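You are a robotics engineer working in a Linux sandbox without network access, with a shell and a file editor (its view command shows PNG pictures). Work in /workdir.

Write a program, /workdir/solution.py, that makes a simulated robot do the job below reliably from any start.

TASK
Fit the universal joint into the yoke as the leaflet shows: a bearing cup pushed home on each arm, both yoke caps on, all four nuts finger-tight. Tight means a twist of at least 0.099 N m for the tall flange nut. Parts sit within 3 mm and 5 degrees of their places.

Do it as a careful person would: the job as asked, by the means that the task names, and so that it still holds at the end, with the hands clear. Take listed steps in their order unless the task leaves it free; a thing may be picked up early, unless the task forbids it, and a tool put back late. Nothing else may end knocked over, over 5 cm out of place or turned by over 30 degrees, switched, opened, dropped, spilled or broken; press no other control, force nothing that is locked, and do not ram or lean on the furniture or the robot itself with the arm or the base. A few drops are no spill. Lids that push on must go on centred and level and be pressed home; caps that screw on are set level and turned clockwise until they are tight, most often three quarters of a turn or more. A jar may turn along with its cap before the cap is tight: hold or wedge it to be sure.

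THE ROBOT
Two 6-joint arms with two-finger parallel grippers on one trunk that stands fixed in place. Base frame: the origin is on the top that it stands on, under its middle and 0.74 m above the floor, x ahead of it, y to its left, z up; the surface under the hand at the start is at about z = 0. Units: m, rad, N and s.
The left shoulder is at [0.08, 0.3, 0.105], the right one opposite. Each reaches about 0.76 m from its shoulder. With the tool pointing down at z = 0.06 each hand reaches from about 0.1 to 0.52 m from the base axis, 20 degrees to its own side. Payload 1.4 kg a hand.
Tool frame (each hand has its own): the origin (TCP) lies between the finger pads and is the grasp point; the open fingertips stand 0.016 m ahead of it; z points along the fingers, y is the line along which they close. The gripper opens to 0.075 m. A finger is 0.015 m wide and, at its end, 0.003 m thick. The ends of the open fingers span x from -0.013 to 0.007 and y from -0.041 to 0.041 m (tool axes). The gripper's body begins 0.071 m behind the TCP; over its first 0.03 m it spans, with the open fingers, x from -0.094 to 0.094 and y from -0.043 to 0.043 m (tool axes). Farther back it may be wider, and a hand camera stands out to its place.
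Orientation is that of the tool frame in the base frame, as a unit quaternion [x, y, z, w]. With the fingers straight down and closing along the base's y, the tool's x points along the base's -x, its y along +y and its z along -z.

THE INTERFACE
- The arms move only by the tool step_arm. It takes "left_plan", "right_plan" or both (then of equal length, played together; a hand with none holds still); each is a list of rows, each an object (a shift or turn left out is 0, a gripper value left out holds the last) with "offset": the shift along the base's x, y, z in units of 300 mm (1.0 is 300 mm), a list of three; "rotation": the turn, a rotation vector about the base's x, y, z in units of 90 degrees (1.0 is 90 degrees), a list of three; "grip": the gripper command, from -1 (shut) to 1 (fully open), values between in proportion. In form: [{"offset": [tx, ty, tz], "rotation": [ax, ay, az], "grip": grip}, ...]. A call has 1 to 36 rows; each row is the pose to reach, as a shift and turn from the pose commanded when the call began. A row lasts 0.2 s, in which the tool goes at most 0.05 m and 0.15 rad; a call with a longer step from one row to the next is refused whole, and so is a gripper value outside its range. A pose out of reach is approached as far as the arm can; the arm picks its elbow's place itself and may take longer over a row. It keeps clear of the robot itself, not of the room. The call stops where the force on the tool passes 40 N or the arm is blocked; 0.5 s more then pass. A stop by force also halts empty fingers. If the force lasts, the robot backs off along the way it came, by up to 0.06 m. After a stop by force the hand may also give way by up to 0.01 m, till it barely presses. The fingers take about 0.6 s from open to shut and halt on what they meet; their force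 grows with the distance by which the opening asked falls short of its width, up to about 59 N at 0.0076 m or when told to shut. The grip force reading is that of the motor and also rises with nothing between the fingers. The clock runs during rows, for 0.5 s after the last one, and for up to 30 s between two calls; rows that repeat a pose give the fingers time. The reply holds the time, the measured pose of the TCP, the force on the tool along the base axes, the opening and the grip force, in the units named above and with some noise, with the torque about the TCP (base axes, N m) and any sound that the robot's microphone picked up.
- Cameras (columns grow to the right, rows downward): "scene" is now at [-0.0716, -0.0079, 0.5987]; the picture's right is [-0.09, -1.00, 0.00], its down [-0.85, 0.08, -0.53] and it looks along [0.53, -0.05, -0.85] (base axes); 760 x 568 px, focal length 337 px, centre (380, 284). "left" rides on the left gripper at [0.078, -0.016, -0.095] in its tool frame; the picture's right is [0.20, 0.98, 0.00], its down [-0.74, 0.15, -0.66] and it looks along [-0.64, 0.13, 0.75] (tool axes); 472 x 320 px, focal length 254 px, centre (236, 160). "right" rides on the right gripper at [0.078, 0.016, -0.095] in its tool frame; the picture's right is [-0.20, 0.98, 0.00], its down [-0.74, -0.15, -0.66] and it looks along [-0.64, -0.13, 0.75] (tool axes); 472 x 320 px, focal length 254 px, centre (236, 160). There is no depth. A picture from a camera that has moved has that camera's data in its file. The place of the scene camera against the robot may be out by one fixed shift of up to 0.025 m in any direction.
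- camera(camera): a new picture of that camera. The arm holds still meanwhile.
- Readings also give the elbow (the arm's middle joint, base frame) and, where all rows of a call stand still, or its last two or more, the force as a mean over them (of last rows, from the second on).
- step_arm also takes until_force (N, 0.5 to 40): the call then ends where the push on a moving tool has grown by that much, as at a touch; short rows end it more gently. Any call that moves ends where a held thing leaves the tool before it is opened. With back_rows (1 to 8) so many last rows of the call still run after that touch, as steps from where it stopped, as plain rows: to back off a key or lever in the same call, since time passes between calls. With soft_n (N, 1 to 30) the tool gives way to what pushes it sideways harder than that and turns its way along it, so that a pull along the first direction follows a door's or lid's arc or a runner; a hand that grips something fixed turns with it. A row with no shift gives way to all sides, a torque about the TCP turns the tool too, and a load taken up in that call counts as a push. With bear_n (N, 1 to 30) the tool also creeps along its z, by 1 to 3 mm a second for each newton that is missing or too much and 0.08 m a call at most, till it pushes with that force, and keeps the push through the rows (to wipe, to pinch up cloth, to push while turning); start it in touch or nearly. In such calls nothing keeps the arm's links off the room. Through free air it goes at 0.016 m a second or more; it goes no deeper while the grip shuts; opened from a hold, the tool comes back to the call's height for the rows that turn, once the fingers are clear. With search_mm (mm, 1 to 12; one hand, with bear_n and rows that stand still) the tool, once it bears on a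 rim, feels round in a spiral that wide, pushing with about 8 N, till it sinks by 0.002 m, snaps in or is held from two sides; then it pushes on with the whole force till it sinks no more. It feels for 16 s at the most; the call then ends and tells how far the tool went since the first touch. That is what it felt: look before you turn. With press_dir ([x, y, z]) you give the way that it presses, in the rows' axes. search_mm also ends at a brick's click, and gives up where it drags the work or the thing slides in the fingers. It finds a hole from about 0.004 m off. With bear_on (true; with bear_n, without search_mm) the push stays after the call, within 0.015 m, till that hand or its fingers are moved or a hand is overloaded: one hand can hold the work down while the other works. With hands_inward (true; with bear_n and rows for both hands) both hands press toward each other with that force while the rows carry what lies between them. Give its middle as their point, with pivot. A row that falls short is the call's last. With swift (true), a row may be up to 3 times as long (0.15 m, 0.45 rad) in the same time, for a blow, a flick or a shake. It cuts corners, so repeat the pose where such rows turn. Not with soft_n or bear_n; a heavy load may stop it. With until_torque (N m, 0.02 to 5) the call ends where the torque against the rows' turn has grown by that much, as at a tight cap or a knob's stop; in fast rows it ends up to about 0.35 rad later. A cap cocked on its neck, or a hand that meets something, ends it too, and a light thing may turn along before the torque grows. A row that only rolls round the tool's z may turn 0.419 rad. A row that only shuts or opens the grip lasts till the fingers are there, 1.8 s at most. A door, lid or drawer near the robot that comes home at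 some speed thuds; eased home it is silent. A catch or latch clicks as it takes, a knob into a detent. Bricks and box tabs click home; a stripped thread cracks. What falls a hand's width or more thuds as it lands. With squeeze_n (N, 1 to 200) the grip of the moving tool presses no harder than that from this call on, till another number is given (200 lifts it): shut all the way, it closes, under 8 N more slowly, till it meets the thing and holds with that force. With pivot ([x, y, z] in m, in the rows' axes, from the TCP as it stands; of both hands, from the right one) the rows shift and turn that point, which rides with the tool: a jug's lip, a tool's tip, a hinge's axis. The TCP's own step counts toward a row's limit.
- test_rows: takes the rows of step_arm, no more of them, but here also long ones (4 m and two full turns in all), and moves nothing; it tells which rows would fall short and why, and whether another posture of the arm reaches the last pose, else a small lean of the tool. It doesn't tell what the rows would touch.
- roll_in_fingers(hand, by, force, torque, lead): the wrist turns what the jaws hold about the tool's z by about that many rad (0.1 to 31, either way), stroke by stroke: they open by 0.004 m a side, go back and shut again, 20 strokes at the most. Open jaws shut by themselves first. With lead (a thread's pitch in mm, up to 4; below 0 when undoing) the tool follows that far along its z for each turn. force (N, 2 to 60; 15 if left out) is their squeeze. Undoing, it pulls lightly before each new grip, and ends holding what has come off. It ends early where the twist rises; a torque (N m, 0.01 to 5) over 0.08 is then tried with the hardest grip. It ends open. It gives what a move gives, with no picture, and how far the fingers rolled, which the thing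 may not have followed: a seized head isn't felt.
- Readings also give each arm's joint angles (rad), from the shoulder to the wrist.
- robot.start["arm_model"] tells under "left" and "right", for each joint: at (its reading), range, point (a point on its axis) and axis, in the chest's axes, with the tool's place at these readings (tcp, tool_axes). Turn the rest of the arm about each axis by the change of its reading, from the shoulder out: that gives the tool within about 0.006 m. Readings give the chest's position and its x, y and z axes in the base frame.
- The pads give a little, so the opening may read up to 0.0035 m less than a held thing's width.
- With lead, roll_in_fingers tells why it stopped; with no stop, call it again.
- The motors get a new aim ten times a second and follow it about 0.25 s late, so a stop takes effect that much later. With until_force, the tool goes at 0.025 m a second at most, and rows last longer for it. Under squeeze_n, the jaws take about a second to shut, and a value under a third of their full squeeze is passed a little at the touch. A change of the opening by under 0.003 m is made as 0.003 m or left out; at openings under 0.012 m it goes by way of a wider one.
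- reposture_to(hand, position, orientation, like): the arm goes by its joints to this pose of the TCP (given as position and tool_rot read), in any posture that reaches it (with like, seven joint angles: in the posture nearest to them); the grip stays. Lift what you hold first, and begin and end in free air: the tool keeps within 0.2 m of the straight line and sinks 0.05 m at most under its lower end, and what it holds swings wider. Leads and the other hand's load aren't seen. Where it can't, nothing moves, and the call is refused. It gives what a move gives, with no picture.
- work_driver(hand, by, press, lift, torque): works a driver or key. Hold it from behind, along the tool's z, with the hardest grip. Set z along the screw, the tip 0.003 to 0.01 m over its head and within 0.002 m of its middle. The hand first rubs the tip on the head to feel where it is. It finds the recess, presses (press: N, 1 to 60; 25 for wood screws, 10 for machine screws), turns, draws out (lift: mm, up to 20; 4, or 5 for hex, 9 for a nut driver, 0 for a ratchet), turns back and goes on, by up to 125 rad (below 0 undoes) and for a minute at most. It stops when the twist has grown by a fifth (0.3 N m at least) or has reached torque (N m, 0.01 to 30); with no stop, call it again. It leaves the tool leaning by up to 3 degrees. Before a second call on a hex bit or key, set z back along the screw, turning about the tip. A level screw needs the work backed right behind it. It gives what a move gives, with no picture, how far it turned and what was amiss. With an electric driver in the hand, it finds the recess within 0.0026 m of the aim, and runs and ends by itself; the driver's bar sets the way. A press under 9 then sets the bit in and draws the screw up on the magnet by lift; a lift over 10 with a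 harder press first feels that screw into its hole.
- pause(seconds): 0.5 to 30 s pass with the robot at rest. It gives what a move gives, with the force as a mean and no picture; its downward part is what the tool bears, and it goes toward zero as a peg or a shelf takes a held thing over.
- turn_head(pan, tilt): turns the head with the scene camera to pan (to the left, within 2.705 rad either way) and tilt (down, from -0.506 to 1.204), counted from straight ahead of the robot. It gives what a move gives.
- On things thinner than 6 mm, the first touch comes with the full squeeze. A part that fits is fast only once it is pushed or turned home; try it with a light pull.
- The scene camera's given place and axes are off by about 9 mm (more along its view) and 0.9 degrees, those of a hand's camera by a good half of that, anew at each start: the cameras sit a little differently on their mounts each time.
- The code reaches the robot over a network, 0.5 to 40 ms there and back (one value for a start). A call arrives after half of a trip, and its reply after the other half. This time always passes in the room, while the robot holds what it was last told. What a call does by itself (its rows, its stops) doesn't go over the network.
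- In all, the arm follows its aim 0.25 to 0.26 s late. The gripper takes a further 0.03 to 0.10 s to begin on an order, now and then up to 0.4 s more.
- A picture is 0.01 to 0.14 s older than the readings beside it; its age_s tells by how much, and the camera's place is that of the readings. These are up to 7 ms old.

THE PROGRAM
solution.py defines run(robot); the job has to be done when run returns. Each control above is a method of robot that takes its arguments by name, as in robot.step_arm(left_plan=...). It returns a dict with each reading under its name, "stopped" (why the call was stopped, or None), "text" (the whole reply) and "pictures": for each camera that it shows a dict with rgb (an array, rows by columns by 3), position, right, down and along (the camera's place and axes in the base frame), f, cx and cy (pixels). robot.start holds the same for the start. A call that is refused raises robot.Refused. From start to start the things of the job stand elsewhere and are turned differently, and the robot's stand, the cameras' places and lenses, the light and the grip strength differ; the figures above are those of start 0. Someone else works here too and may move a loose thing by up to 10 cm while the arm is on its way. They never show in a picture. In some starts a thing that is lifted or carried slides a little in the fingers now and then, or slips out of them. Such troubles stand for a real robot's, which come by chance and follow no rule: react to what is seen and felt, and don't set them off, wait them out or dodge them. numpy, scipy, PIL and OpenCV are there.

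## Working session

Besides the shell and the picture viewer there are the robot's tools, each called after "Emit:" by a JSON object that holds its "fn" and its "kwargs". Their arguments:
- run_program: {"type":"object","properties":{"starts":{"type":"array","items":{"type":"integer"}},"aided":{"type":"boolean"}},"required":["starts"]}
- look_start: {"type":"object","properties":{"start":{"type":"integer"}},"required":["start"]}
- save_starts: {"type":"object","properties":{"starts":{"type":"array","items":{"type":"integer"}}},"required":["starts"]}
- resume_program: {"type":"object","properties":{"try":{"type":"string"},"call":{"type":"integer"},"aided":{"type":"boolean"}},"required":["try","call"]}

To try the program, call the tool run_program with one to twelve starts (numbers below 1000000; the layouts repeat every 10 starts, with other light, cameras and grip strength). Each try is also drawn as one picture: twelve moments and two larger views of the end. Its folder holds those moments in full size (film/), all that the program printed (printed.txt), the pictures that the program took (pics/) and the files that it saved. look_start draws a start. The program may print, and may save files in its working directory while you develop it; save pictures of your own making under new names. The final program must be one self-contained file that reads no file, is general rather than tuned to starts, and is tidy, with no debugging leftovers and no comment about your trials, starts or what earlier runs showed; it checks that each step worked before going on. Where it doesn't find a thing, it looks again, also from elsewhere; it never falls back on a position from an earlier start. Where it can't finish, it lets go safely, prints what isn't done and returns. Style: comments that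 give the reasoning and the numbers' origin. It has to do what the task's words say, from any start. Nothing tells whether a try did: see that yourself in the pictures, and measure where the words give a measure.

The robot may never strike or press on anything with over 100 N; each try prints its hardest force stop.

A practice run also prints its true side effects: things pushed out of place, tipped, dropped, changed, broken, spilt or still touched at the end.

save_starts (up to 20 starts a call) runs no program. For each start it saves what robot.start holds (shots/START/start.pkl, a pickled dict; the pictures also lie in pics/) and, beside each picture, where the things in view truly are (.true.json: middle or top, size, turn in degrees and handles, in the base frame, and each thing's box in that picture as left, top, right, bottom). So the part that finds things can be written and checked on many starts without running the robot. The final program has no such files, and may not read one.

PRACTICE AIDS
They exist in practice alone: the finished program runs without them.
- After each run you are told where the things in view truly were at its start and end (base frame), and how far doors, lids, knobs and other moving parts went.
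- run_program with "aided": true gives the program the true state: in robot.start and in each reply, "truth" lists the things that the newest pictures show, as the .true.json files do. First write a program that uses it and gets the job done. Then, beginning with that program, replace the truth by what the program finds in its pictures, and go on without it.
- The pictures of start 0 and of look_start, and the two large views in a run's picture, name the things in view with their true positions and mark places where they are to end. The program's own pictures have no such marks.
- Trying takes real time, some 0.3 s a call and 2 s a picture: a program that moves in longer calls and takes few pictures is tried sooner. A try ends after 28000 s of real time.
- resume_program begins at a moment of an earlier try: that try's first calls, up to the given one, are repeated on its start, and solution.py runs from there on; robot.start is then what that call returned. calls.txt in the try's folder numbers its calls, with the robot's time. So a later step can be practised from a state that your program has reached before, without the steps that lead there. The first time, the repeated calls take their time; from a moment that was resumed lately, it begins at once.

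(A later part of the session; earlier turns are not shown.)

```bash
cd /workdir && cat src/scout.py
```

```text
# ---------------------------------------------------------------- finding things

SEARCH_RADIUS = 0.55        # round the yoke; what lies farther off belongs to the next work place
TRUE_SHARE = 0.62           # of the yoke's edges; a wrong fit finds up to 0.6 of them, a right one about 0.8


class Scout:
    """Finds things: first from the head, then from close by with a hand's camera."""

    def __init__(self, robot):
        self.link = Link(robot)
        self.hands = [Hand(self.link, side) for side in ("right", "left")]
        self.busy = None            # the hand that is not parked
        self.errand = None          # that hand, and the pose it was last sent to
        self.held = None            # the part in it; its place is the part's pose in the tool's frame
        self.visits = []            # (point, camera's place) of the latest close pictures
        self.searched = []          # points that were searched in vain from close by
        self.head_error, self.bench, self.room = np.eye(4), None, None

    # ---- from the head

    def head_picture(self, pan):
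        self.link.do("turn_head", pan=pan, tilt=1.1)
        return Picture(self.link.do("camera", camera="scene")["pictures"]["scene"])

    def survey(self):
        """Find the yoke, take it to stand level on the bench, and map what is round it."""
        start = self.link.now["pictures"]
        pictures = [Picture(start["scene"]), self.head_picture(0.6), self.head_picture(-0.9)]
        for picture in pictures + [Picture(start[hand.side]) for hand in self.hands]:
            seen = find_yoke(picture)
            if seen is not None:
                break
        else:
            raise Trouble("the yoke is nowhere to be seen")
        yoke = lying_at(seen[:3, 3] * [1, 1, 0], heading(seen[:3, 0]))
        if picture in pictures:
            self.head_error = inverse(picture.told) @ yoke @ inverse(seen) @ picture.told
        self.bench = Bench(yoke)
        self.room = Room(self.hands, self.bench)
        pictures = [self.levelled(picture) for picture in pictures]
        self.bench.find_leaflet(pictures, self.room.outline())
        self.bench.find_walls(pictures, self.room.outline())
        for picture in pictures[::-1]:
            self.bench.chart(picture)
        for hand in self.hands:
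            hand.home = self.room.waiting_posture(hand)
            if size(hand.home - hand.motors) > DEG:
                hand.run([hand.home] * 2)

    def levelled(self, picture):
        """A head picture with its camera put where the yoke shows it to be."""
        yoke, picture.camera = self.bench.yoke, picture.told @ self.head_error
        match = picture.fit(single(YOKE), yoke, yoke, belief([8, 8, 3], [0.2, 0.2, 1]), self.bench.assembly()[1:],
                            reaches=(8, 6, 4, 3, 2, 2))
        if match.share > 0.45:
            picture.camera = yoke @ inverse(match.place) @ picture.camera
        return picture

    def rescan(self, point):
        self.bench.chart(self.levelled(self.head_picture(float(np.clip(heading(point + 0.2 * EX), -1.2, 1.2)))))

    # ---- getting about

    def load(self):
        return self.held and (self.held.kind.shape, self.held.place)

    def carried(self, picture):
        return [(self.held.kind.shape, picture.tool @ self.held.place)] if self.held else []

    def park(self):
        if self.busy:
            self.room.travel(self.busy, self.busy.from_motors(self.busy.home), OPENING)
        self.busy = None

    def go(self, hand, tool, width=None):
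        if hand is not self.busy:
            self.park()
        self.busy, self.errand, hand.play = hand, (hand, tool), np.zeros(6)
        joints = hand.chain.solve(tool)
        if hand.margin(joints) < 0:
            raise Trouble("the place is out of reach")
        self.room.travel(hand, joints, width, self.load())

    def views(self, hand, point, *distances, without=None):
        """Poses to look at a point from, their costs, and where the camera is in each."""
        tools, costs = self.room.views(hand, point, *distances)
        eyes = (tools @ hand.mount)[:, :3, 3]
        costs += 3 * in_the_way(self.bench.assembly(without) + self.bench.leaflet, point, eyes, 0.002)
        way = np.abs(hand.chain.solve(tools) - hand.joints) @ [0.2, 0.1, 0.1, 0.1, 0.1, 0.15]
        return tools, costs + way + 0.5 * (hand is not self.busy) + 0.7 * (not hand.calibrated), eyes

    def calibrate(self, hand):
        """Sight the yoke from postures as unlike as may be, and fit the arm's errors to that."""
        yoke, tried, sightings, pictures = self.bench.yoke, [], [], []
        other = self.hands[hand is self.hands[0]]
        while len(sightings) < 6 and len(tried) < 12:
            tools, costs, _ = self.views(hand, carry(yoke, 0.04 * EZ), (0.22, 0.26, 0.3))
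            if not len(tools):
                break
            joints = hand.chain.solve(tools)
            if tried:
                apart = np.linalg.norm((joints[:, None] - tried) * [2, 1, 1, 1, 1, 0.3], axis=-1)
                costs = 0.4 * costs - apart.min(1)
            tried.append(joints[costs.argmin()])
            self.go(hand, tools[costs.argmin()], OPENING)
            picture = hand.look(mend_mount=len(tried) < 4)
            match = Match(yoke, 0.0, 0)
            for _ in range(3):      # a fit that has locked on to some wrong edges is still the better start
                match = max(match, self.bench.sight(picture, match.place, rough=True), key=lambda one: one.share)
            if match.share > TRUE_SHARE:
                sightings.append((picture.motors, inverse(picture.camera) @ match.place))
                picture.camera = yoke @ inverse(sightings[-1][1])
                pictures.append(picture)
                misses = hand.calibrate(yoke, sightings, other if other.calibrated else None)
        if len(sightings) < 3 or np.median(misses) > 2 * MM:
            raise Trouble(f"the {hand.side} hand gets no clear sight of the yoke")
        hand.calibrated = True
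        if not other.calibrated:
            other.chain.base = other.told_base + hand.chain.base - hand.told_base
        for picture in pictures:
            self.bench.chart(picture)

    def look(self, hand):
        """A hand's picture, tied to the yoke where enough of that shows from close by."""
        picture, yoke = hand.look(), self.bench.yoke
        picture.tied = False
        if size(picture.camera[:3, 3] - yoke[:3, 3]) < 0.33:
            expected = picture.tool @ inverse(hand.chain.tool(hand.joints - hand.play)) @ yoke      # by the motors alone
            match = self.bench.sight(picture, expected, self.carried(picture))
            picture.tied = match.share > TRUE_SHARE and match.count > 40
            if picture.tied:
                hand.correct(picture, yoke, match.place)
        return picture

    def visit(self, point, without=None, across=None):
        """A close picture of a point from a side that is new, and across a direction; None if no hand gets there."""
        options = []
        for hand in self.hands:
            tools, costs, eyes = self.views(hand, point, without=without)
            for before, eye in self.visits:
                costs += 2 * (size(before - point) < 0.04) * np.exp(-((eyes - eye) ** 2).sum(1) / 0.1 ** 2)
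            if across is not None:
                costs += 3 * (unit(eyes - point) @ across) ** 2
            options += [Choice(cost, hand, place=tool) for cost, tool in zip(costs, tools)]
        best = cheapest(options)
        if best.hand and not best.hand.calibrated:
            self.calibrate(best.hand)
            return self.visit(point, without, across)
        self.visits.append((point, (best.place @ best.hand.mount)[:3, 3] if best.hand else point))
        if best.hand is None:
            return None
        self.go(best.hand, best.place, OPENING)
        return self.look(best.hand)

    # ---- searching

    def doubt(self, points, kind):
        """What speaks against looking at each point: its distance from the yoke, and earlier looks at it or over it."""
        away = np.linalg.norm(points[:, :2] - self.bench.yoke[:2, 3], axis=1)
        before = sum(np.exp(-((points - point)[:, :2] ** 2).sum(1) / 0.03 ** 2) for point in self.searched)
        before = before + 0.7 * self.bench.swept[kind][self.bench.index(points)]
        beside_robot = np.min([segment_distance(points, a, b) - radius for a, b, radius in self.room.frame(self.hands[0])], axis=0)
        return np.where((away < SEARCH_RADIUS) & (beside_robot > 0), 1.5 * away + before, np.inf)

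    def find(self, kind, hint):
        """A loose part of this kind. Each look goes to the likeliest lead; the head looks now and then, as things may be moved."""
        bench = self.bench
        for attempt in range(60):
            if bench.known(kind):
                return min(bench.known(kind), key=lambda thing: size(thing.place[:3, 3] - hint))
            if attempt == 30:
                self.forget(bench.yoke[:3, 3], SEARCH_RADIUS)
            if attempt % 4 == 2:
                self.rescan(hint)
            points, costs = (np.array(column) for column in zip(*bench.glimpses(kind), *bench.hiding_places(kind, hint)))
            self.inspect(points[np.argmin(costs + self.doubt(points, kind))], kind, 0.004 * attempt)
        raise DeadEnd(f"no {kind.name} is to be found")

    def inspect(self, point, kind, allowance=0.0):
        """Chart a close picture and name the blob that is nearest to the point. If that is not the part, try elsewhere in it.

        A nut has few edges and gets little merit. It is sought last, when any small blob of metal is likely to be one.
        """
        self.searched.append(point)
        try:
            bench, picture = self.bench, self.visit(point + 0.006 * EZ)     # above the plate, which would hide it
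        except Trouble as trouble:
            return print(f"Looking for a {kind.name}: {trouble}.")
        if picture is None:
            return
        bench.chart(picture)
        blobs = [blob for blob in bench.blobs() if size((blob[0] - point)[:2]) < 0.04]
        middle, labels = min(blobs, key=lambda blob: size(blob[0] - point), default=(point, STAIN))
        bench.enter(bench.identify(picture, middle, kind, allowance + 0.2 * (kind is NUTS and np.any(labels != STAIN))))
        if not bench.known(kind):
            spots = [spot for _, spot in sorted(bench.sweep(picture, kind), key=lambda entry: -entry[0])
                     if np.isfinite(self.doubt(spot[None], kind)[0])]
            for spot in [point] + spots[:2]:
                if not bench.known(kind) and size((spot - middle)[:2]) > 0.01:
                    bench.enter(bench.identify(picture, spot))
        if bench.known(kind):
            self.searched.pop()
        else:
            shown = bench.sample(picture, ~picture.cover(picture.fingers() + bench.above_plate() + bench.leaflet, 0.01))
            bench.swept[kind] += shown * bench.near(picture.camera[:3, 3], 0.22)

    def forget(self, point, radius):
        self.searched = [other for other in self.searched if size((other - point)[:2]) > radius]
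        self.bench.forget(point, radius)
```

```bash
cd /workdir && cat src/plan.py
```

```text
# ---------------------------------------------------------------- room to move

class Room:
    """The arms among the things. One works at a time, while the other waits."""

    def __init__(self, hands, bench):
        self.hands, self.bench = hands, bench
        self.failures = []      # (hand, tool pose) that did not get the work on
        self.stoppages = []     # the balls of an arm where a move of it was stopped
        self.leeway = 0.0       # by how much a pose may brush things; the wrist is soft, and yields to a light touch
        self.chance = np.random.default_rng(0)

    def frame(self, hand):
        """The robot's standing parts as rods (end, end, radius): the mast with its foot, and the arms' feet.

        They are 5 to 10 mm fuller than they look, since the arm's own control ends a move about there.
        """
        middle = hand.chain.base - hand.told_base
        rods = [(middle, (0, 0, -10), (0, 0, 30), 62), (middle, (-4, 0, 40), (-4, 0, 83), 47), (middle, (0, 0, 104), (-160, 0, 560), 28)]
        for foot in (middle + one.told_base for one in self.hands):
            rods += [(foot, (6, -76, 42), (6, 76, 42), 43), (foot, (0, 0, 60), (0, 0, 105), 50)]
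        return [(origin + np.array(a) * MM, origin + np.array(b) * MM, radius * MM) for origin, a, b, radius in rods]

    def parked(self, hand):
        """The other arm as rods. It may be 5 degrees off its readings, so they grow fuller toward its hand."""
        other = self.hands[hand is self.hands[0]]
        (_, shoulder, elbow, end, wrist, _), axes, tool = other.chain.hinges(other.from_motors(other.home))
        corner = elbow + 0.17 * (end - elbow) - 0.2 * np.cross(axes[2], end - elbow)
        body, tips, camera = carry(tool, [(-0.044, 0, -0.07), (0, 0, -0.01), other.mount[:3, 3]])
        return [(shoulder, elbow, 0.072), (corner, end, 0.09), (wrist, wrist - 0.083 * axes[4], 0.08),
                (end, body, 0.1), (body, tips, 0.11), (body, camera, 0.07)]

    def outline(self):
        """Balls that cover the robot in a picture, with a berth for what is not known of its pose."""
        balls = [(centre, radius + 0.025) for a, b, radius in self.frame(self.hands[0]) if b[2] < 0.2 for centre in np.linspace(a, b, 3)]
        for hand in self.hands:
            (centres,), radii = hand.balls(hand.joints)
            balls += zip(centres, radii + 0.04)
        return balls

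    def clearance(self, hand, joints, width, load=None, without=None):
        """For each posture: the least distance of the arm, its fingers and a load (shape, pose in the hand)."""
        hinges, _, tools = hand.chain.hinges(np.reshape(joints, (-1, 6)))
        centres, radii = hand.balls(joints, width)
        skin = finger_points(width)
        if load:
            skin = np.vstack([skin, carry(load[1], load[0].corners[::1 + len(load[0].corners) // 60])])
        points = np.concatenate([carry_each(tools, skin), centres], 1)
        radii = np.r_[np.zeros(len(skin)), radii]
        room = self.bench.distance(points.reshape(-1, 3), without).reshape(points.shape[:2]) - radii
        some = np.r_[0:len(skin):5, len(skin):len(radii) - 4]       # not the upper arm, which starts in its own foot
        own = [segment_distance(points[:, some], a, b) - radius - radii[some] for a, b, radius in self.frame(hand) + self.parked(hand)]
        some, shoulder, elbow = some[:-7], hinges[:, 1, None], hinges[:, 2, None]
        own += [segment_distance(points[:, some], shoulder, end) - radius - radii[some] for end, radius in ((shoulder, 0.053), (elbow, 0.038))]
        own += [np.linalg.norm(centres - stopped, axis=-1).max(1, keepdims=True) - 0.02 for stopped in self.stoppages]
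        return np.min([room.min(1)] + [distance.min(1) for distance in own], axis=0)

    def waiting_posture(self, hand):
        """A hand waits out of the other's way, and so far from all things that it comes and goes without brushing them."""
        turns = grid(np.arange(-20, 60, 10) * np.sign(hand.chain.base[1]), (0, -12, -24), (0, -12, -24), [0], [0], [0]) * DEG
        ways = hand.motors + np.linspace(0, 1, 8)[:, None, None] * turns
        clear, margin = self.clearance(hand, ways, OPENING).reshape(8, -1), hand.margin(ways)
        free = (clear.min(0) >= np.minimum(clear[0], 0.02)) & (margin[-1] >= np.minimum(margin[0], 0.15))
        away = np.linalg.norm((hand.chain.tool(ways[-1]) - self.bench.yoke)[:, :2, 3], axis=1)
        merits = np.minimum(away, 0.33) + 3 * np.minimum(clear[-1], 0.04) - 0.05 * np.linalg.norm(turns, axis=1)
        return ways[-1, np.where(free, merits, -np.inf).argmax()]

    def risk(self, hand, tools, widths, without=None, thorough=True):
        """What speaks against each tool pose: 1 for a berth of 1.2 mm; infinite where it can't be taken."""
        joints = hand.chain.solve(tools)
        margin, widths = hand.margin(joints), np.broadcast_to(widths, np.shape(tools)[:-2])
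        risk = np.where(margin > LIMIT_BERTH, 0.05 / np.maximum(margin, LIMIT_BERTH), np.inf)
        risk += 4 * (joints[..., 0] * np.sign(hand.chain.base[1]) < -105 * DEG)     # the way there leads past the mast
        for width in np.unique(widths) if thorough else ():
            some = np.isfinite(risk) & (widths == width)
            if some.any():
                chunks = np.array_split(joints[some], 1 + some.sum() // 500)
                clear = np.concatenate([self.clearance(hand, chunk, width, without=without) for chunk in chunks]) + self.leeway
                risk[some] += np.where(clear > 0.4 * MM, 1.2 * MM / np.maximum(clear, 0.4 * MM), np.inf)
        for failed, place in self.failures if thorough else ():
            apart = np.linalg.norm((np.asarray(tools) - place)[..., :3, :] * [0.06, 0.06, 0.06, 1], axis=(-1, -2))
            risk += 1.5 * (failed is hand) * np.exp(-(apart / 0.04) ** 2)
        return risk

    def route(self, hand, goal, width, load, berth):
        """Postures close together, and their clearances, from where the hand is to the goal; or None.

        The shortest way through random postures near the straight one and above it. A leg is only checked
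        once a way uses it; if it is blocked, legs that pass near that spot become dearer. Near the two ends
        the way need not be clearer than they are.
        """
        start, chance = hand.joints, self.chance
        ends = hand.chain.tool(np.array([start, goal]))[:, :3, 3]
        ends_clear = self.clearance(hand, [start, goal], width, load)

        def spare(joints):
            clear = self.clearance(hand, joints, width, load)
            away = np.linalg.norm(hand.chain.tool(joints)[:, None, :3, 3] - ends, axis=-1)
            return clear, clear - np.minimum(berth, (ends_clear - MM + 7 * min(berth, 0.016) * away).min(1))

        def marked(joints):
            return np.c_[joints * [0.2, 0.15, 0.12, 0.08, 0.08, 0.05], hand.chain.tool(joints)[:, :3, 3]]

        shares = np.clip(chance.uniform(-0.5, 1.5, (400, 1)), 0, 1)
        noise = chance.normal(size=(400, 6)) * [0.15, 0.35, 0.35, 0.3, 0.1, 0.15] * chance.uniform(0.1, 1.3, (400, 1))
        noise[::2, 1:3] = -1.5 * np.abs(noise[::2, 1:3])        # shoulder back and elbow open: both lift the hand
        raised = hand.chain.solve([pose(z * EZ) @ hand.chain.tool(end) for end in (start, goal) for z in (0.02, 0.05, 0.09)])
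        nodes = np.vstack([raised[np.isfinite(raised).all(1)], start + shares * (goal - start) + noise])
        nodes = hand.from_motors(np.clip(hand.to_motors(nodes), *(hand.chain.limits + [[0.07], [-0.07]])))
        nodes = np.vstack([start, goal, nodes[spare(nodes)[1] > 0][:140]])
        marks = marked(nodes)
        lengths = np.linalg.norm(marks[:, None] - marks, axis=-1)
        costs, legs = lengths * (1 + 0.5 * lengths) + 0.08, {}
        for _ in range(150):
            total, before = dijkstra(costs, indices=1, return_predecessors=True)
            if not np.isfinite(total[0]):
                break
            a, way = 0, []
            while a != 1:
                b = before[a]
                if (a, b) not in legs:
                    joints = np.linspace(nodes[a], nodes[b], 2 + int(lengths[a, b] / 0.008))[1:]
                    clear, room = spare(joints)
                    if room.min() < 0:
                        passing = segment_distance(marked(joints)[room.argmin()], marks[:, None], marks)
                        costs += (costs > 0) * 0.15 * np.exp(-(passing / 0.04) ** 2)
                        costs[a, b] = costs[b, a] = 0       # no leg
                        break
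                    legs[a, b] = joints, clear
                way.append(legs[a, b])
                a = b
            else:
                return tuple(np.concatenate(column) for column in zip(*way))
        return None

    def way(self, hand, goal, width, load):
        berth = 0.016 if hand.calibrated else 0.04
        for share in (1, 0.5, 0.25):
            way = self.route(hand, goal, width, load, share * berth)
            if way:
                return way
        raise Trouble("there is no clear way")

    def follow(self, hand, joints, clear):
        """Go along a way, slowly where things are near. After a stop, go back some 60 mm of it."""
        places, rows, last = hand.chain.tool(joints), [], hand.place
        for k in range(len(joints) - 1):
            step, pace = gap(last, places[k + 1]), np.clip(clear[max(k - 3, 0):k + 5].min(), 0.012, 0.042)
            if size(step[:3]) > pace or size(step[3:]) > 0.138:
                rows.append(joints[k])
                last = places[k]
        ending = hand.run(rows + [joints[-1]] * 2)
        if ending:
            self.stoppages.append(hand.balls(hand.joints)[0])
            reached = np.linalg.norm(joints - hand.joints, axis=1).argmin()
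            hand.run(list(joints[reached::-3][:5]))
            raise Trouble(ending)

    def travel(self, hand, goal, width=None, load=None):
        """Go to a posture round all that is in the way. The fingers go to the width as soon as they have room for it."""
        def room_for_fingers(joints):
            return np.min([self.clearance(hand, joints, one) for one in np.linspace(hand.width, width, 5)], axis=0)

        if width is not None and abs(width - hand.width) > 2 * MM:
            if room_for_fingers(hand.joints)[0] < 5 * MM:
                joints, clear = self.way(hand, goal, hand.width, None)
                count = 1 + np.minimum(room_for_fingers(joints), 0.008).argmax()
                self.follow(hand, joints[:count], clear[:count])
            hand.open_to(width)
        self.follow(hand, *self.way(hand, goal, hand.width, load))

    def views(self, hand, point, distances=(0.17, 0.21, 0.26)):
        """Tool poses whose camera has the point in the clear part of its picture, over the fingers; and costs.

        Near and steep views are best: in a flat one, things hide each other and seem to lie farther off.
        """
        ray = hand.mount[:3, :3] @ unit([0, -math.tan(16 * DEG), 1])
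        options = grid(np.arange(0, 360, 20) * DEG, np.arange(-15, 46, 15) * DEG, np.arange(-40, 41, 20) * DEG, distances)
        axes = np.array([hanging(yaw, pitch) @ turn(lean * EX) for yaw, pitch, lean, _ in options])
        tools = np.array([pose(point - R @ (hand.mount[:3, 3] + ray * d), R) for R, d in zip(axes, options[:, 3])])
        costs = self.risk(hand, tools, OPENING, thorough=False) + 8 * (options[:, 3] - distances[0]) + 4 * (1 + (axes @ ray)[:, 2]) ** 2
        index = np.flatnonzero(np.isfinite(costs))
        if len(index):
            spare = self.clearance(hand, hand.chain.solve(tools[index]), OPENING) - (0.008 if hand.calibrated else 0.03)
            costs[index] += np.where(spare > 0, 0.006 / np.maximum(spare, 1e-4), np.inf)
        return tools[np.isfinite(costs)], costs[np.isfinite(costs)]


# ---------------------------------------------------------------- choosing grasps

HOVER = pose(0.035 * EZ)        # from this far up a part is approached, and so far it is lifted
STOP_COST = 2.5                 # of putting a part down to take it anew
SHOVE = 0.06                    # how far a part is pushed along the bench when it lies too close to something
DEAD_COST = 25                  # of a stop from which no way goes on
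GUESS = 1.0                     # what the things near a stop are taken to add to its risk, till it is examined
SPARE, SLACK = 0.014, 0.006     # how much wider than a part the fingers open on the bench, and in the yoke


class Goal:
    """A place in the yoke. The part comes in against the way out, which is given in the seat's frame.

    Distances along it (mm): at lead the part is still free, within catch it stays when let go, and
    the hand lets go at one of the shorts. On the way in it sways by so many mm along the seat's axes.
    """

    def __init__(self, name, kind, seat, way_out, lead, catch, shorts, sway):
        self.name, self.kind, self.seat, self.way_out = name, kind, seat, np.array(way_out, float)
        self.lead, self.catch, self.shorts, self.sway = lead * MM, catch * MM, np.array(shorts) * MM, np.array(sway) * MM
        self.thing, self.pushes, self.done = None, 0, False     # the part in this place, once there is one
        self.rejected = None        # a part that lies wrongly in it, and is to be taken out

    def spare(self, thing):
        return SLACK if thing and thing is self.rejected else SPARE


class Choice:
    """A hand, its pose in the part's frame, and where the part is then: a pose, or a distance short of the seat."""

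    def __init__(self, cost, hand=None, grasp=None, width=None, place=None, short=None):
        self.cost, self.hand, self.grasp, self.width, self.place, self.short = cost, hand, grasp, width, place, short


def cheapest(choices):
    return min(choices, key=lambda choice: choice.cost, default=Choice(np.inf))


def least(costs):
    """The index of the lowest cost in a table."""
    return np.unravel_index(np.argmin(costs), np.shape(costs))


class Planner:
    """The least risky way of a part to its seat: straight, or by stops on the bench where it is taken anew.

    Stops hand a part over to the other arm, turn it round, or turn it over. There are too many to examine
    them all, so they are judged by reach alone until the best way leads over them.
    """

    def __init__(self, room, goal, seat):
        self.room, self.goal, self.kind, self.seat = room, goal, goal.kind, seat
        self.direct = np.array([self.seat_risks(hand, self.kind.grasps).min((0, 2)) for hand in room.hands])
        self.ahead = self.direct        # by hand and grasp, the cost still to come
        self.onward = None              # the same by stop
        self.spots = self.moves = self.stops = None
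        self.table, self.examined = None, set()     # risks by hand, tilt, stop and grasp; and which are more than a guess

    def risks(self, hand, grasps, place, moves, spare, **options):
        """Risks by move (a level one, of the part at this place), by grasp and by the part's symmetry."""
        holds = place @ self.kind.symmetries @ grasps.poses[:, None]
        lowest = np.min(holds[..., 2, :] @ np.c_[finger_points(0), np.ones(2 * len(FINGER_SKIN))].T, axis=-1)
        slant, body = np.abs(holds[..., 2, 1]), hand.body(0.03)
        some = (holds[..., 2, 2] < -0.45) & (slant < 0.55) & (lowest > MM + slant * grasps.widths[:, None] / 2)
        some &= np.min(holds[..., 2, :3] @ body[:, :3].T + holds[..., 2, 3:] - body[:, 3], axis=-1) > MM
        widths = np.minimum(grasps.widths + spare, OPENING)[np.nonzero(some)[0]]
        table = np.full((len(moves),) + some.shape, np.inf, np.float32)
        table[:, some] = self.room.risk(hand, np.array(moves)[:, None] @ holds[some], widths, **options)
        return table + 2.5 * slant.astype(np.float32) + grasps.costs[:, None].astype(np.float32) / 2

    def seat_risks(self, hand, grasps):
        """A cup that the camera sees square from the side shows its distance only to 4 mm: too roughly to go on its arm."""
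        goal, out = self.goal, self.seat[:3, :3] @ self.goal.way_out
        risks = self.risks(hand, grasps, self.seat, [pose(out * d) for d in (*goal.shorts, goal.lead)], SLACK, without=goal.rejected)
        on_the_way = np.maximum.accumulate(risks[::-1])[:0:-1]
        side_on = np.exp(-(grasps.poses[:, :1, :3] @ SIGHT / 0.25) ** 2) * (self.kind is CUPS)
        return on_the_way + 0.04 * goal.shorts[:, None, None] / MM + 5 * side_on + 0.4 * (not hand.calibrated)

    def bench_risks(self, hand, grasps, place, without=None):
        """The yoke and what is in it may overhang the fingers' way down, and hide the part from the hand's camera."""
        heights = np.linspace(0, HOVER[2, 3], 4 if size((place - self.seat)[:2, 3]) < 0.12 else 2)
        risks = self.risks(hand, grasps, place, [pose(z * EZ) for z in heights], self.goal.spare(without), without=without).max(0)
        some = np.isfinite(risks)
        eyes = (place @ self.kind.symmetries @ grasps.poses[:, None] @ hand.mount)[some][:, :3, 3]
        risks[some] += 3 * in_the_way(self.room.bench.assembly(), place[:3, 3], eyes, 0.004)
        return risks

    def pick(self, thing, place=None):
        """The grasp to begin with, for a part where it lies or at another place."""
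        grasps, hands, place = self.kind.grasps, self.room.hands, thing.place if place is None else place
        risks = np.array([self.bench_risks(hand, grasps, place, thing) + 0.4 * (not hand.calibrated) for hand in hands])
        if np.min(risks + self.ahead[..., None]) > STOP_COST + 2:
            self.consider_stops()
        for _ in range(300):
            h, g, s = least(risks + self.ahead[..., None])
            if not np.isfinite(risks[h, g, s]) or self.holds_good(h, g):
                break
        return Choice(risks[h, g, s] + self.ahead[h, g], hands[h], self.kind.symmetries[s] @ grasps.poses[g], grasps.widths[g])

    def shove(self, thing, best):
        """A push along the bench after which a part is easier to take, if there is one that beats the best grasp."""
        room, corners, middle = self.room, carry(thing.place, self.kind.shape.corners), thing.place[:3, 3]
        ground, skins, lanes = corners[:, 2].min(), carry_each(SHOVES, finger_points(0)), []
        for way in circle((0, 0, 0), EZ, SHOVE, 24, arc=(-7.5, 352.5)):
            swept = np.maximum(corners, (-9, -9, ground + 0.005)) + np.linspace(0.2, 1, 6)[:, None, None] * way
            if room.bench.distance(swept.reshape(-1, 3), thing).min() + room.leeway > MM:
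                nearer = unit(way) @ unit(self.seat[:3, 3] - middle)
                lanes.append((STOP_COST + self.pick(thing, pose(way) @ thing.place).cost - 0.5 * nearer, way))
        for afterwards, way in sorted(lanes, key=lambda lane: lane[0]):
            if afterwards + 0.3 > best.cost:
                break
            # The tips start 4 mm up, and the foremost point of the fingers 6 mm behind the part.
            ahead = np.where(skins[..., 2] < corners[:, 2].max() - ground, skins @ unit(way), 0).max(1)
            back = ahead[ahead < 0.016, None] + 0.006 - ((corners - middle) @ unit(way)).min()
            tools = SHOVES[ahead < 0.016]
            tools[:, :3, 3] += np.r_[middle[:2], ground + 0.004] - back * unit(way)
            for hand in room.hands:
                risks = room.risk(hand, tools, 0.0) + 50 * (back[:, 0] - back.min()) + 1 + tools[:, 2, 2] + 0.4 * (not hand.calibrated)
                some = np.argsort(risks)[:60]
                later = room.risk(hand, np.array([HOVER, pose(way / 2), pose(way)])[:, None] @ tools[some], 0.0, thing).max(0)
                best = cheapest([best] + [Choice(afterwards + cost, hand, place=tool, short=way)
                                          for cost, tool in zip((risks[some] + later) / 2, tools[some])])
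        return best

    def consider_stops(self):
        """Clear spots near the yoke, 45 mm apart, with each rest and yaw."""
        if self.spots is not None:
            return
        bench, self.spots = self.room.bench, []
        clear = bench.cells[::3, ::3][(distance_from(bench.labels != GREEN) > self.kind.shape.reach + 0.022)[::3, ::3]] * [1, 1, 0]
        while len(clear) and len(self.spots) < 40:
            self.spots.append(clear[np.linalg.norm(clear - bench.yoke[:3, 3], axis=1).argmin()])
            clear = clear[np.linalg.norm(clear - self.spots[-1], axis=1) > 0.045]
        if self.spots:
            self.moves = [np.array([lying_at(spot, yaw) for spot in self.spots for yaw in np.arange(0, period, 30 * DEG)])
                          for _, period in self.kind.rests]
            self.stops = np.concatenate([moves @ rest for moves, (rest, _) in zip(self.moves, self.kind.rests)])
            self.table = np.array([self.guesses(hand, self.kind.grasps) for hand in self.room.hands])
            self.reckon()

    def guesses(self, hand, grasps):
        """Risks by tilt, stop and grasp, for reach alone."""
        return np.array([np.concatenate([self.risks(hand, grasps.tilted(tilt), rest, moves, SPARE, thorough=False).min(2)
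                                         for moves, (rest, _) in zip(self.moves, self.kind.rests)]) + 4 * abs(tilt) + GUESS
                         for tilt in self.kind.tilts])

    def stop_risks(self, hand, grasps, t, k):
        """Risks by grasp and symmetry for a tilt and a stop, with all that stands near."""
        return self.bench_risks(hand, grasps.tilted(self.kind.tilts[t]), self.stops[k]) + 4 * abs(self.kind.tilts[t])

    def reckon(self):
        """The costs to come, over up to three stops."""
        self.ahead, putting = self.direct, self.table.min(1)
        for _ in range(3):
            self.onward = (self.table[:, 0] + self.ahead[:, None]).min((0, 2)) + STOP_COST
            self.ahead = np.minimum(self.direct, (putting + self.onward[:, None]).min(1))

    def examine(self, h, t, k):
        """Replace a guess by the true risks. False if that was done before."""
        if (h, t, k) in self.examined:
            return False
        self.examined.add((h, t, k))
        self.table[h, t, k] = self.stop_risks(self.room.hands[h], self.kind.grasps, t, k).min(1)
        self.reckon()
        return True

    def holds_good(self, h, g, left=3):
        """Whether the best way on with a hand and grasp rests on no guess. If it does, the first is examined."""
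        if not left or self.ahead[h, g] >= self.direct[h, g]:
            return True
        t, k = least(self.table[h, :, :, g] + self.onward)
        return not self.examine(h, t, k) and self.leads_on(k, left - 1)

    def leads_on(self, k, left=2):
        """The same from a stop."""
        h, g = least(self.table[:, 0, k] + self.ahead)
        return not np.isfinite(self.onward[k]) or (not self.examine(h, 0, k) and self.holds_good(h, g, left))

    def put(self, hand, grasp, width, aside):
        """Where to bring a part that is held: to its seat, or to a stop. Aside: to a stop in any case."""
        held = Grasps([(grasp, round(width, 3), 0.0)])
        risks = self.seat_risks(hand, held)[:, 0]
        short, s = least(risks)
        best = Choice(np.inf if aside else risks[short, s], hand, place=self.kind.symmetries[s], short=self.goal.shorts[short])
        if best.cost > STOP_COST + 1.5:
            self.consider_stops()
        if not self.spots:
            return best
        risks, places = self.guesses(hand, held)[..., 0], {}
        for _ in range(600):
            costs = risks + np.minimum(self.onward, DEAD_COST)
            t, k = least(costs)
            if costs[t, k] >= best.cost:
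                break
            if (t, k) not in places:
                true = self.stop_risks(hand, held, t, k)[0]
                risks[t, k] = true.min()
                places[t, k] = self.stops[k] @ self.kind.symmetries[true.argmin()] @ spin(self.kind.tilts[t] * grasp[:3, 1])
            elif self.leads_on(k):
                return Choice(costs[t, k], hand, place=places[t, k])
        return best if np.isfinite(best.cost) else self.release(hand, grasp, width)

    def release(self, hand, grasp, width):
        """A part that fits no rest as it is held is let go of over a clear spot, with the tips 2 mm above it at the least."""
        choices, width = [], min(width + SPARE, OPENING)
        for yaw, pitch in grid(range(0, 360, 30), range(-30, 46, 15)) * DEG:
            place = pose(axes=hanging(yaw, pitch) @ grasp[:3, :3].T)
            bottom = carry(place, self.kind.shape.corners)[:, 2].min()
            fall = max(bottom - carry(place @ grasp, finger_points(width))[:, 2].min() + 2 * MM, 0)
            places = np.array([pose(spot + (fall - bottom) * EZ) @ place for spot in self.spots])
            risks = self.room.risk(hand, np.array([places, HOVER @ places]) @ grasp, width).max(0)
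            choices.append(Choice(DEAD_COST + risks.min() + 0.3 * fall / MM, hand, place=places[risks.argmin()]))
        return cheapest(choices)
```

```bash
cd /workdir && cat src/bench.py
```

```text
# ---------------------------------------------------------------- the bench

CELL = 0.004
MAP_CORNER, MAP_CELLS = np.array([-0.5, -1.0]), (350, 500)      # all that the arms can reach
UNSEEN, GREEN, WOOD, PLATE, DARK, LIGHT, STAIN = range(7)       # the last three: a blob, of metal or not
AXIS = pose(AXIS_HEIGHT * MM * EZ)


def opened(mask, pixels):
    """The mask without what is narrower than so many pixels."""
    return cv2.morphologyEx(mask.astype(np.uint8), cv2.MORPH_OPEN, np.ones((pixels, pixels), np.uint8)) > 0


def grown(mask, pixels):
    return cv2.dilate(mask.astype(np.uint8), np.ones((2 * pixels + 1,) * 2, np.uint8)) > 0


def distance_from(mask):
    """Each cell's distance from the marked ones, below 0 among them."""
    outside, inside = (cv2.distanceTransform(m.astype(np.uint8), cv2.DIST_L2, 5) for m in (~mask, mask))
    return np.clip(outside - inside, -500, 500) * CELL


def nearest_value(values, known):
    """For each cell, the value of the nearest known one."""
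    return values[tuple(ndimage.distance_transform_edt(~known, return_distances=False, return_indices=True))]


def column_distance(beside, above):
    return np.hypot(np.maximum(beside, 0), np.maximum(above, 0)) + np.minimum(np.maximum(beside, above), 0)


def settled(place, before):
    """A part that has slid and turned on the bench to about this place has kept its height and its tilt."""
    step = gap(before, place)
    return nudged(before, step * [1, 1, 0, 0, 0, 1])


class Thing:
    def __init__(self, kind, place):
        self.kind, self.place = kind, place


class Bench:
    """What stands and lies round the robot, as the pictures have shown it.

    All places count from the yoke as the scene camera first showed it; each hand is tied to that.
    """

    def __init__(self, yoke):
        self.yoke, self.leaflet = yoke, []
        self.fitted, self.loose = [], []        # things in the yoke, and those that were seen from close by
        self.firm = []                          # fitted things that have no play left: they are marks, like the yoke
        self.cells = np.dstack([*(np.indices(MAP_CELLS) * CELL + MAP_CORNER[:, None, None]),
                                np.full(MAP_CELLS, BOARD_TOP * MM)])
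        self.labels = np.full(MAP_CELLS, UNSEEN, np.uint8)
        self.top, self.walls = np.ones(MAP_CELLS, bool), np.zeros(MAP_CELLS, bool)
        self.swept = {kind: np.zeros(MAP_CELLS, np.uint8) for kind in KINDS}       # how often it was sought there in vain
        self.layers = []

    def index(self, points):
        return tuple(np.clip(((points[..., :2] - MAP_CORNER) / CELL + 0.5).astype(int), 0, np.array(MAP_CELLS) - 1).T)

    def near(self, point, radius):
        return np.linalg.norm(self.cells[..., :2] - point[:2], axis=-1) < radius

    def assembly(self, without=None):
        return [(YOKE, self.yoke)] + [(thing.kind.shape, thing.place) for thing in self.fitted if thing is not without]

    def above_plate(self):
        return [(YOKE_ABOVE_PLATE, self.yoke)] + self.assembly()[1:]

    def sample(self, picture, image):
        """An image's value at each cell; 0 where the cell is out of view or seen too flatly."""
        offsets = self.cells - picture.camera[:3, 3]
        values = cv2.remap(image.astype(np.uint8), picture.project(self.cells).astype(np.float32), None, cv2.INTER_NEAREST)
        return values * (np.linalg.norm(offsets, axis=-1) < -2.6 * offsets[..., 2]) * (offsets @ picture.camera[:3, 2] > 0.02)

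    # ---- tall things

    def gather(self, pictures, test, hidden, robot):
        """For each cell: 1 where a test of its pixel holds, -1 where it does not, 0 where no picture shows it."""
        found = np.zeros(MAP_CELLS, np.uint8)
        for picture in pictures:
            values = self.sample(picture, (1 + test(picture)) * ~picture.cover(hidden, 0.012, robot))
            found = np.where(found > 0, found, values)
        return np.array([0, -1, 1], np.float32)[found]

    def find_leaflet(self, pictures, robot):
        """Its foot is a straight edge, 420 mm long, that faces the yoke and has bench past both ends."""
        bare = self.gather(pictures, lambda picture: picture.map("ground") > -0.2, self.assembly(), robot)
        around, best = self.cells[..., :2] - self.yoke[:2, 3], 0.5
        away, window = np.linalg.norm(around, axis=-1), np.dstack(np.indices((131, 131)) - 65) * CELL / MM
        for yaw in np.arange(-180, 0, 2) * DEG:
            u, v = np.moveaxis(window @ turn(yaw * EZ)[:2, :2], 2, 0)
            zones = [(abs(u) < 205) & (abs(v - 14) < 12), (abs(u) < 205) & (abs(v + 14) < 12),
                     (abs(abs(u) - 228) < 14) & (abs(v - 10) < 8)]
            kernel = sum(share * zone / zone.sum() for share, zone in zip((-0.4, 0.3, 0.3), zones))
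            scores = cv2.filter2D(bare, -1, kernel) * (away < 0.42) * (around @ turn(yaw * EZ)[:2, 1] > 0.7 * away)
            if scores.max() > best:
                best, foot = scores.max(), self.cells[np.unravel_index(scores.argmax(), MAP_CELLS)] * [1, 1, 0]
                self.leaflet = [(LEAFLET, lying_at(foot, yaw) @ pose(-LEAFLET.corners[:, 1].min() * EY))]

    def find_walls(self, pictures, robot):
        """Whatever else is wide and pale is taken to be tall. The floor is browner than the walls."""
        def is_pale(picture):
            tint = cv2.blur(picture.tint, (7, 7))
            return (np.abs(tint[..., 0] - 0.08) < 0.115) & (tint[..., 1] < -0.12) & (picture.light > 0.45)

        green = opened(self.gather(pictures, lambda picture: picture.like("green") > 0.5, self.leaflet, robot) > 0, 8)
        outline = cv2.convexHull(cv2.findNonZero(green.astype(np.uint8)))
        self.top = cv2.fillConvexPoly(np.zeros(MAP_CELLS, np.uint8), outline, 1) > 0
        pale = self.gather(pictures, is_pale, self.assembly() + self.leaflet, robot)
        beyond = nearest_value(pale, (pale != 0) & ~grown(self.top, 5)) > 0
        self.walls = opened(np.where(self.top, pale > 0, beyond), 16)
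        self.refresh()

    # ---- low things

    def chart(self, picture):
        """Enter what a picture shows: bare bench, and blobs small enough to be a part."""
        grounds = np.array([picture.like("green", 1.3), picture.like("wood"), picture.like("blue")])
        labels = (GREEN + grounds.argmax(0)).astype(np.uint8)
        # Bright metal mirrors the colour it lies on, but it stands out from the light around it.
        pixels_a_mm = picture.f * MM / picture.camera[2, 3]
        usual = cv2.medianBlur(np.clip(picture.light * 80, 0, 255).astype(np.uint8), 2 * int(20 * pixels_a_mm) + 1) / 80
        odd = (grounds.max(0) < 0.3) | (picture.light < 0.3) | (np.abs(picture.light - usual) > 0.3 * usual + 0.05)
        stroke = max(2, int(2.5 * pixels_a_mm))
        odd = ~opened(~opened(odd, 2), stroke)
        hidden = picture.cover(self.above_plate(), 0.002) | picture.cover(self.leaflet, 0.006)
        known = picture.cover([(thing.kind.shape, thing.place) for thing in self.loose], 0.006)
        cut = picture.cover(picture.fingers(), 0.002)
        cut[:2], cut[-2:], cut[:, :2], cut[:, -2:] = True, True, True, True
        count, blobs, boxes, middles = cv2.connectedComponentsWithStats(
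            opened(odd & ~hidden & ~known & ~cut, stroke + 1).astype(np.uint8))
        depths = carry(inverse(picture.camera), picture.on_level(middles, 0.008))[:, 2]
        unsure = boxes[:, 2:4].max(1) * depths / picture.f > 0.11      # the spider is the widest part, 77 mm
        unsure[blobs[grown(cut, 2)]], unsure[0] = True, False
        # From close by even a nut shows some 20 square mm of plain grey; from afar its colour runs with the bench's.
        grey = np.bincount(blobs.ravel(), (picture.like("grey") > 0.5).ravel()) * (depths / picture.f) ** 2
        metal = (grey > 10 * MM * MM) | (depths > 0.35)
        labels[blobs > 0] = np.where(metal[blobs], np.where(picture.light < 0.75, DARK, LIGHT), STAIN)[blobs > 0]
        labels[hidden | known | cut | grown(unsure[blobs], stroke)] = UNSEEN
        seen = self.sample(picture, labels)
        self.labels = np.where(seen > 0, seen, self.labels)
        self.refresh()

    def clear_round(self, thing):
        """From now on the thing's own shape stands for it, and for its blob."""
        close = self.near(thing.place[:3, 3], thing.kind.shape.reach + 0.03)
        close[close] = thing.kind.shape.distance(carry(inverse(thing.place), self.cells[close])) < 0.02
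        self.labels[close] = nearest_value(self.labels, np.isin(self.labels, (GREEN, WOOD, PLATE)))[close]
        self.refresh()

    def enter(self, thing):
        if thing:
            self.loose = [other for other in self.loose if size((other.place - thing.place)[:3, 3]) > 0.012] + [thing]
            self.clear_round(thing)

    def known(self, kind):
        return [thing for thing in self.loose if thing.kind is kind]

    def forget(self, point, radius):
        """What lies there is no longer known; the board is taken to be where it was."""
        self.labels[self.near(point, radius) & (self.labels != WOOD)] = UNSEEN
        for counts in self.swept.values():
            counts[self.near(point, radius)] = 0
        dropped = [thing for thing in self.loose if size((thing.place[:3, 3] - point)[:2]) < radius + thing.kind.shape.reach]
        for thing in dropped:
            self.labels[self.near(thing.place[:3, 3], thing.kind.shape.reach)] = UNSEEN
            self.loose.remove(thing)
        self.refresh()

    def hiding_places(self, kind, hint):
        """Points where a part may lie without a blob, and what speaks against each.

        The likeliest are those that no picture has shown, the yoke's shaded plate, and for a cup the board, which it mirrors.
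        """
        likely = opened((self.labels == UNSEEN) | ((self.labels == WOOD) & (kind is CUPS)), 4)
        points = self.cells[::4, ::4][(self.top & ~self.walls)[::4, ::4]]
        for shape, place in self.above_plate() + self.leaflet:
            points = points[shape.distance(carry(inverse(place), points + 0.004 * EZ)) > 0.006]
        likely = likely[self.index(points)] | (YOKE.distance(carry(inverse(self.yoke), points)) < 0)
        return zip(points, np.where(likely, 1.3, 2.5) + 2 * np.linalg.norm(points - hint, axis=1))

    def refresh(self):
        """Distances from the walls, from the board, and from where a part does or may lie (27 mm at most)."""
        low = opened(self.labels == UNSEEN, 3) | (self.labels >= DARK)
        self.layers = [(distance_from(self.walls) - 0.015, 9.0), (distance_from(low), 0.027),
                       (distance_from(opened(self.labels == WOOD, 4)), BOARD_TOP * MM)]

    def footing(self, picture, shape, place):
        """A part's pose moved along the line of sight to the height of what shows round its foot."""
        ray, lowest = (place - picture.camera)[:3, 3], carry(place, shape.corners)[:, 2].min()
        moved = {top: pose(ray * (top * MM - lowest) / ray[2]) @ place for top in (0, BOARD_TOP, PLATE_TOP)}
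        if (np.abs((inverse(self.yoke) @ moved[PLATE_TOP])[:2, 3]) < YOKE.pieces[0][0].max(0)[:2] + MM).all():
            return moved[PLATE_TOP]
        ring = circle([*moved[BOARD_TOP][:2, 3], BOARD_TOP * MM], EZ, shape.reach + MM, 48)
        x, y = picture.project(ring[picture.visible(ring, self.assembly() + [(shape, moved[BOARD_TOP])])]).astype(int).T
        return moved[BOARD_TOP if picture.like("wood")[y, x].sum() > picture.like("green")[y, x].sum() else 0]

    def blobs(self):
        """Each blob's middle, and the labels of its cells."""
        count, blobs = cv2.connectedComponents(grown((self.labels >= DARK) & self.top, 1).astype(np.uint8))
        for k in range(1, count):
            cells = (blobs == k) & (self.labels >= DARK)
            if cells.sum() >= 4:
                yield self.cells[cells].mean(0), self.labels[cells]

    def glimpses(self, kind):
        """Each blob's middle, and how unlike that kind of part it is in size and shade."""
        for middle, labels in self.blobs():
            light = np.mean(labels == LIGHT)
            shade = light if kind is CAPS else max(0.0, 1 - 4 * light)
            if (labels == STAIN).all():
                shade = 0.3 if kind is CUPS else 1.6        # a cup may mirror the board all over
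            yield middle, abs(math.log(len(labels) * CELL ** 2 / kind.area)) + 1.5 * shade

    def locate(self, picture, kind, place, radius, tilts=(), spread=20, tries=1):
        """The merit and the match of a loose part that shows within so many metres of a pose.

        Along the line of sight it may be off by the spread (mm). With a merit above 1 the part is there.
        A large part counts for more, as its edges are less likely to fit by chance.
        """
        pieces, others, ray = single(kind.shape), self.assembly(), (place - picture.camera)[:3, 3]
        turns = [angle * DEG * EZ for angle in (-4, 0, 4)] + list(tilts)
        places = [nudged(place, np.r_[unit(ray) * depth * MM, vector]) for depth in (-4, 0, 4) for vector in turns]
        firmness, results = belief([spread, spread, 2.5], [10, 10, 5] if len(tilts) else [0.7, 0.7, 5]), [(0.0, None)]
        for _, start in picture.search(pieces, places, 2 + int(radius * picture.f / size(ray)), others, alone=True)[:tries]:
            match = picture.fit(pieces, start, pose(place[:3, 3], start[:3, :3]), firmness, others)
            score = picture.slide(picture.template(pieces, match.place, others, alone=True), 0)[0]
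            if match.count > 30:
                results.append((match.share + score + 0.11 * math.log(kind.area / NUTS.area), match))
        return max(results, key=lambda result: result[0])

    def sweep(self, picture, kind):
        """Scores and points where a close picture looks like this kind of part, blob or no blob; the best of each tile."""
        bare, others = picture.seen_from(picture.camera), [(thing.kind.shape, thing.place) for thing in self.loose]
        bare.counting = ~picture.cover(self.above_plate() + self.leaflet + others + picture.fingers(), 0.002)
        for pixel in grid(range(40, picture.extent[0], 80), range(40, picture.extent[1], 80)):
            foot = picture.on_level(pixel, 0.01) - 0.006 * EZ
            if size(foot - picture.camera[:3, 3]) < 0.33:
                places = [lying_at(foot, yaw) @ rest for rest, period in kind.rests for yaw in np.arange(0, period, 15 * DEG)]
                for score, place in bare.search(single(kind.shape), places, 40, alone=True)[:1]:
                    x, y = picture.project(place[:3, 3]).astype(int)
                    if picture.inside(np.array([x, y])) and bare.counting[y, x]:
                        yield score, place[:3, 3]

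    def identify(self, picture, point, sought=None, allowance=0.0):
        """The part that a close picture shows at about this point, or None. It may lean on something.

        One of the kind sought may fall short in merit by the allowance. A cap needs more: the board's edge is much like one.
        """
        pixel, guesses = picture.project(point), []
        radius = int(0.022 * picture.f / size(point - picture.camera[:3, 3]))
        for kind in (kind for kind in KINDS if sum(thing.kind is kind for thing in self.fitted) < kind.count):
            found = []
            for rest, period in kind.looks:
                foot = picture.on_level(pixel, rest[2, 3] + 0.004) - rest[2, 3] * EZ     # between bench and board
                places = [lying_at(foot, yaw) @ rest for yaw in np.arange(0, period, 10 * DEG)]
                found += picture.search(single(kind.shape), places, radius, self.assembly(), alone=True)[:2]
            for _, start in sorted(found, key=lambda entry: -entry[0])[:4]:
                start = self.footing(picture, kind.shape, start)
                merit, match = self.locate(picture, kind, start, 0.003)
                if match and YOKE.distance(carry(inverse(self.yoke), match.place[None, :3, 3]))[0] > 3 * MM:    # no bolt head
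                    # A part that is half hidden, or a lying nut, is a few lines that many things have.
                    merit -= 0.5 * np.mean(~picture.visible(carry(start, kind.shape.corners), self.assembly()))
                    merit -= 0.1 * (kind is NUTS and abs(start[2, 2]) < 0.5)
                    guesses.append((merit, kind, settled(match.place, start)))
        merit, kind, place = max(guesses, key=lambda guess: guess[0], default=(0, None, None))
        if 0.6 < merit < 1.25:
            tilts = np.vstack([circle((0, 0, 0), EZ, angle * DEG, 8) for angle in (20, 40)])
            leaning, match = self.locate(picture, kind, place, 0.006, tilts)
            if leaning > max(merit, 1) + 0.2:
                merit, place = leaning, self.footing(picture, kind.shape, match.place)
        return Thing(kind, place) if merit > 1 + 0.25 * (kind is CAPS) - allowance * (kind is sought) else None

    def sight(self, picture, expected, carried=(), rough=False):
        """The yoke as a hand's picture shows it. The hand is off by a few mm; if rough, by up to 6 degrees and 20 mm."""
        pieces = single(YOKE) + [(thing.kind.shape, inverse(self.yoke) @ thing.place) for thing in self.firm]
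        others = [(thing.kind.shape, thing.place) for thing in self.fitted if thing not in self.firm] + list(carried)
        depths, angles, pixels, firmness, reaches = (((-20, -10, 0, 10, 20), (-6, 0, 6), 70, belief(20, 4), (10, 8, 6, 4, 3, 2, 2))
                                                     if rough else ((-4, 0, 4), (0,), 16, belief(3, 0.5), (3, 3, 2, 2)))
        places = [pose(picture.camera[:3, 2] * depth * MM) @ expected @ spin(angle * DEG * EZ) for depth in depths for angle in angles]
        starts = [start for _, start in picture.search(pieces, places, pixels, others, level=False)[:3 if rough else 2]]
        return max((picture.fit(pieces, start, expected, firmness, others, reaches) for start in starts or [expected]),
                   key=lambda match: match.share)

    # ---- room

    def distance(self, points, without=None):
        """How far each point is from the bench and from all on it. What is known less well counts as nearer."""
        room, cells = points[:, 2].copy(), self.index(points)
        for beside, top in self.layers:
            room = np.minimum(room, column_distance(beside[cells], points[:, 2] - top))
        solids = [(*solid, 0.0) for solid in self.assembly(without)] + [(*solid, 0.008) for solid in self.leaflet]
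        for thing in self.loose:
            if thing is not without:
                solids.append((thing.kind.shape, thing.place, 0.002))
            if thing.kind is CUPS and thing.place[2, 3] > 0.019:
                solids.append((CRADLE, lying_at(thing.place[:3, 3], heading(thing.place[:3, 0])), 0.0))
        for shape, place, doubt in solids:
            near = np.flatnonzero(np.linalg.norm(points - place[:3, 3], axis=1) - shape.reach - doubt < np.minimum(room, 0.09))
            room[near] = np.minimum(room[near], shape.distance(carry(inverse(place), points[near])) - doubt)
        return room


def find_yoke(picture):
    """The best match of the yoke round any yellow blob (its rest for the spider), or None."""
    _, _, boxes, middles = cv2.connectedComponentsWithStats((picture.like("yellow", 1.3) > 0.4).astype(np.uint8))
    found = []
    for middle in middles[1:][boxes[1:, 4] > 30]:
        point = picture.on_level(middle, (AXIS_HEIGHT - 12) * MM) * [1, 1, 0]
        if size(point) < 0.6:
            found += picture.search(single(YOKE), [lying_at(point, yaw * DEG) for yaw in range(-180, 0, 6)], 8)[:1]
    score, start = max(found, key=lambda entry: entry[0], default=(0, None))
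    if score < 0.12:
        return None
    return picture.fit(single(YOKE), start, start, belief([20, 20, 15], [0.5, 0.5, 10]), reaches=(4, 3, 3, 2, 2)).place
```

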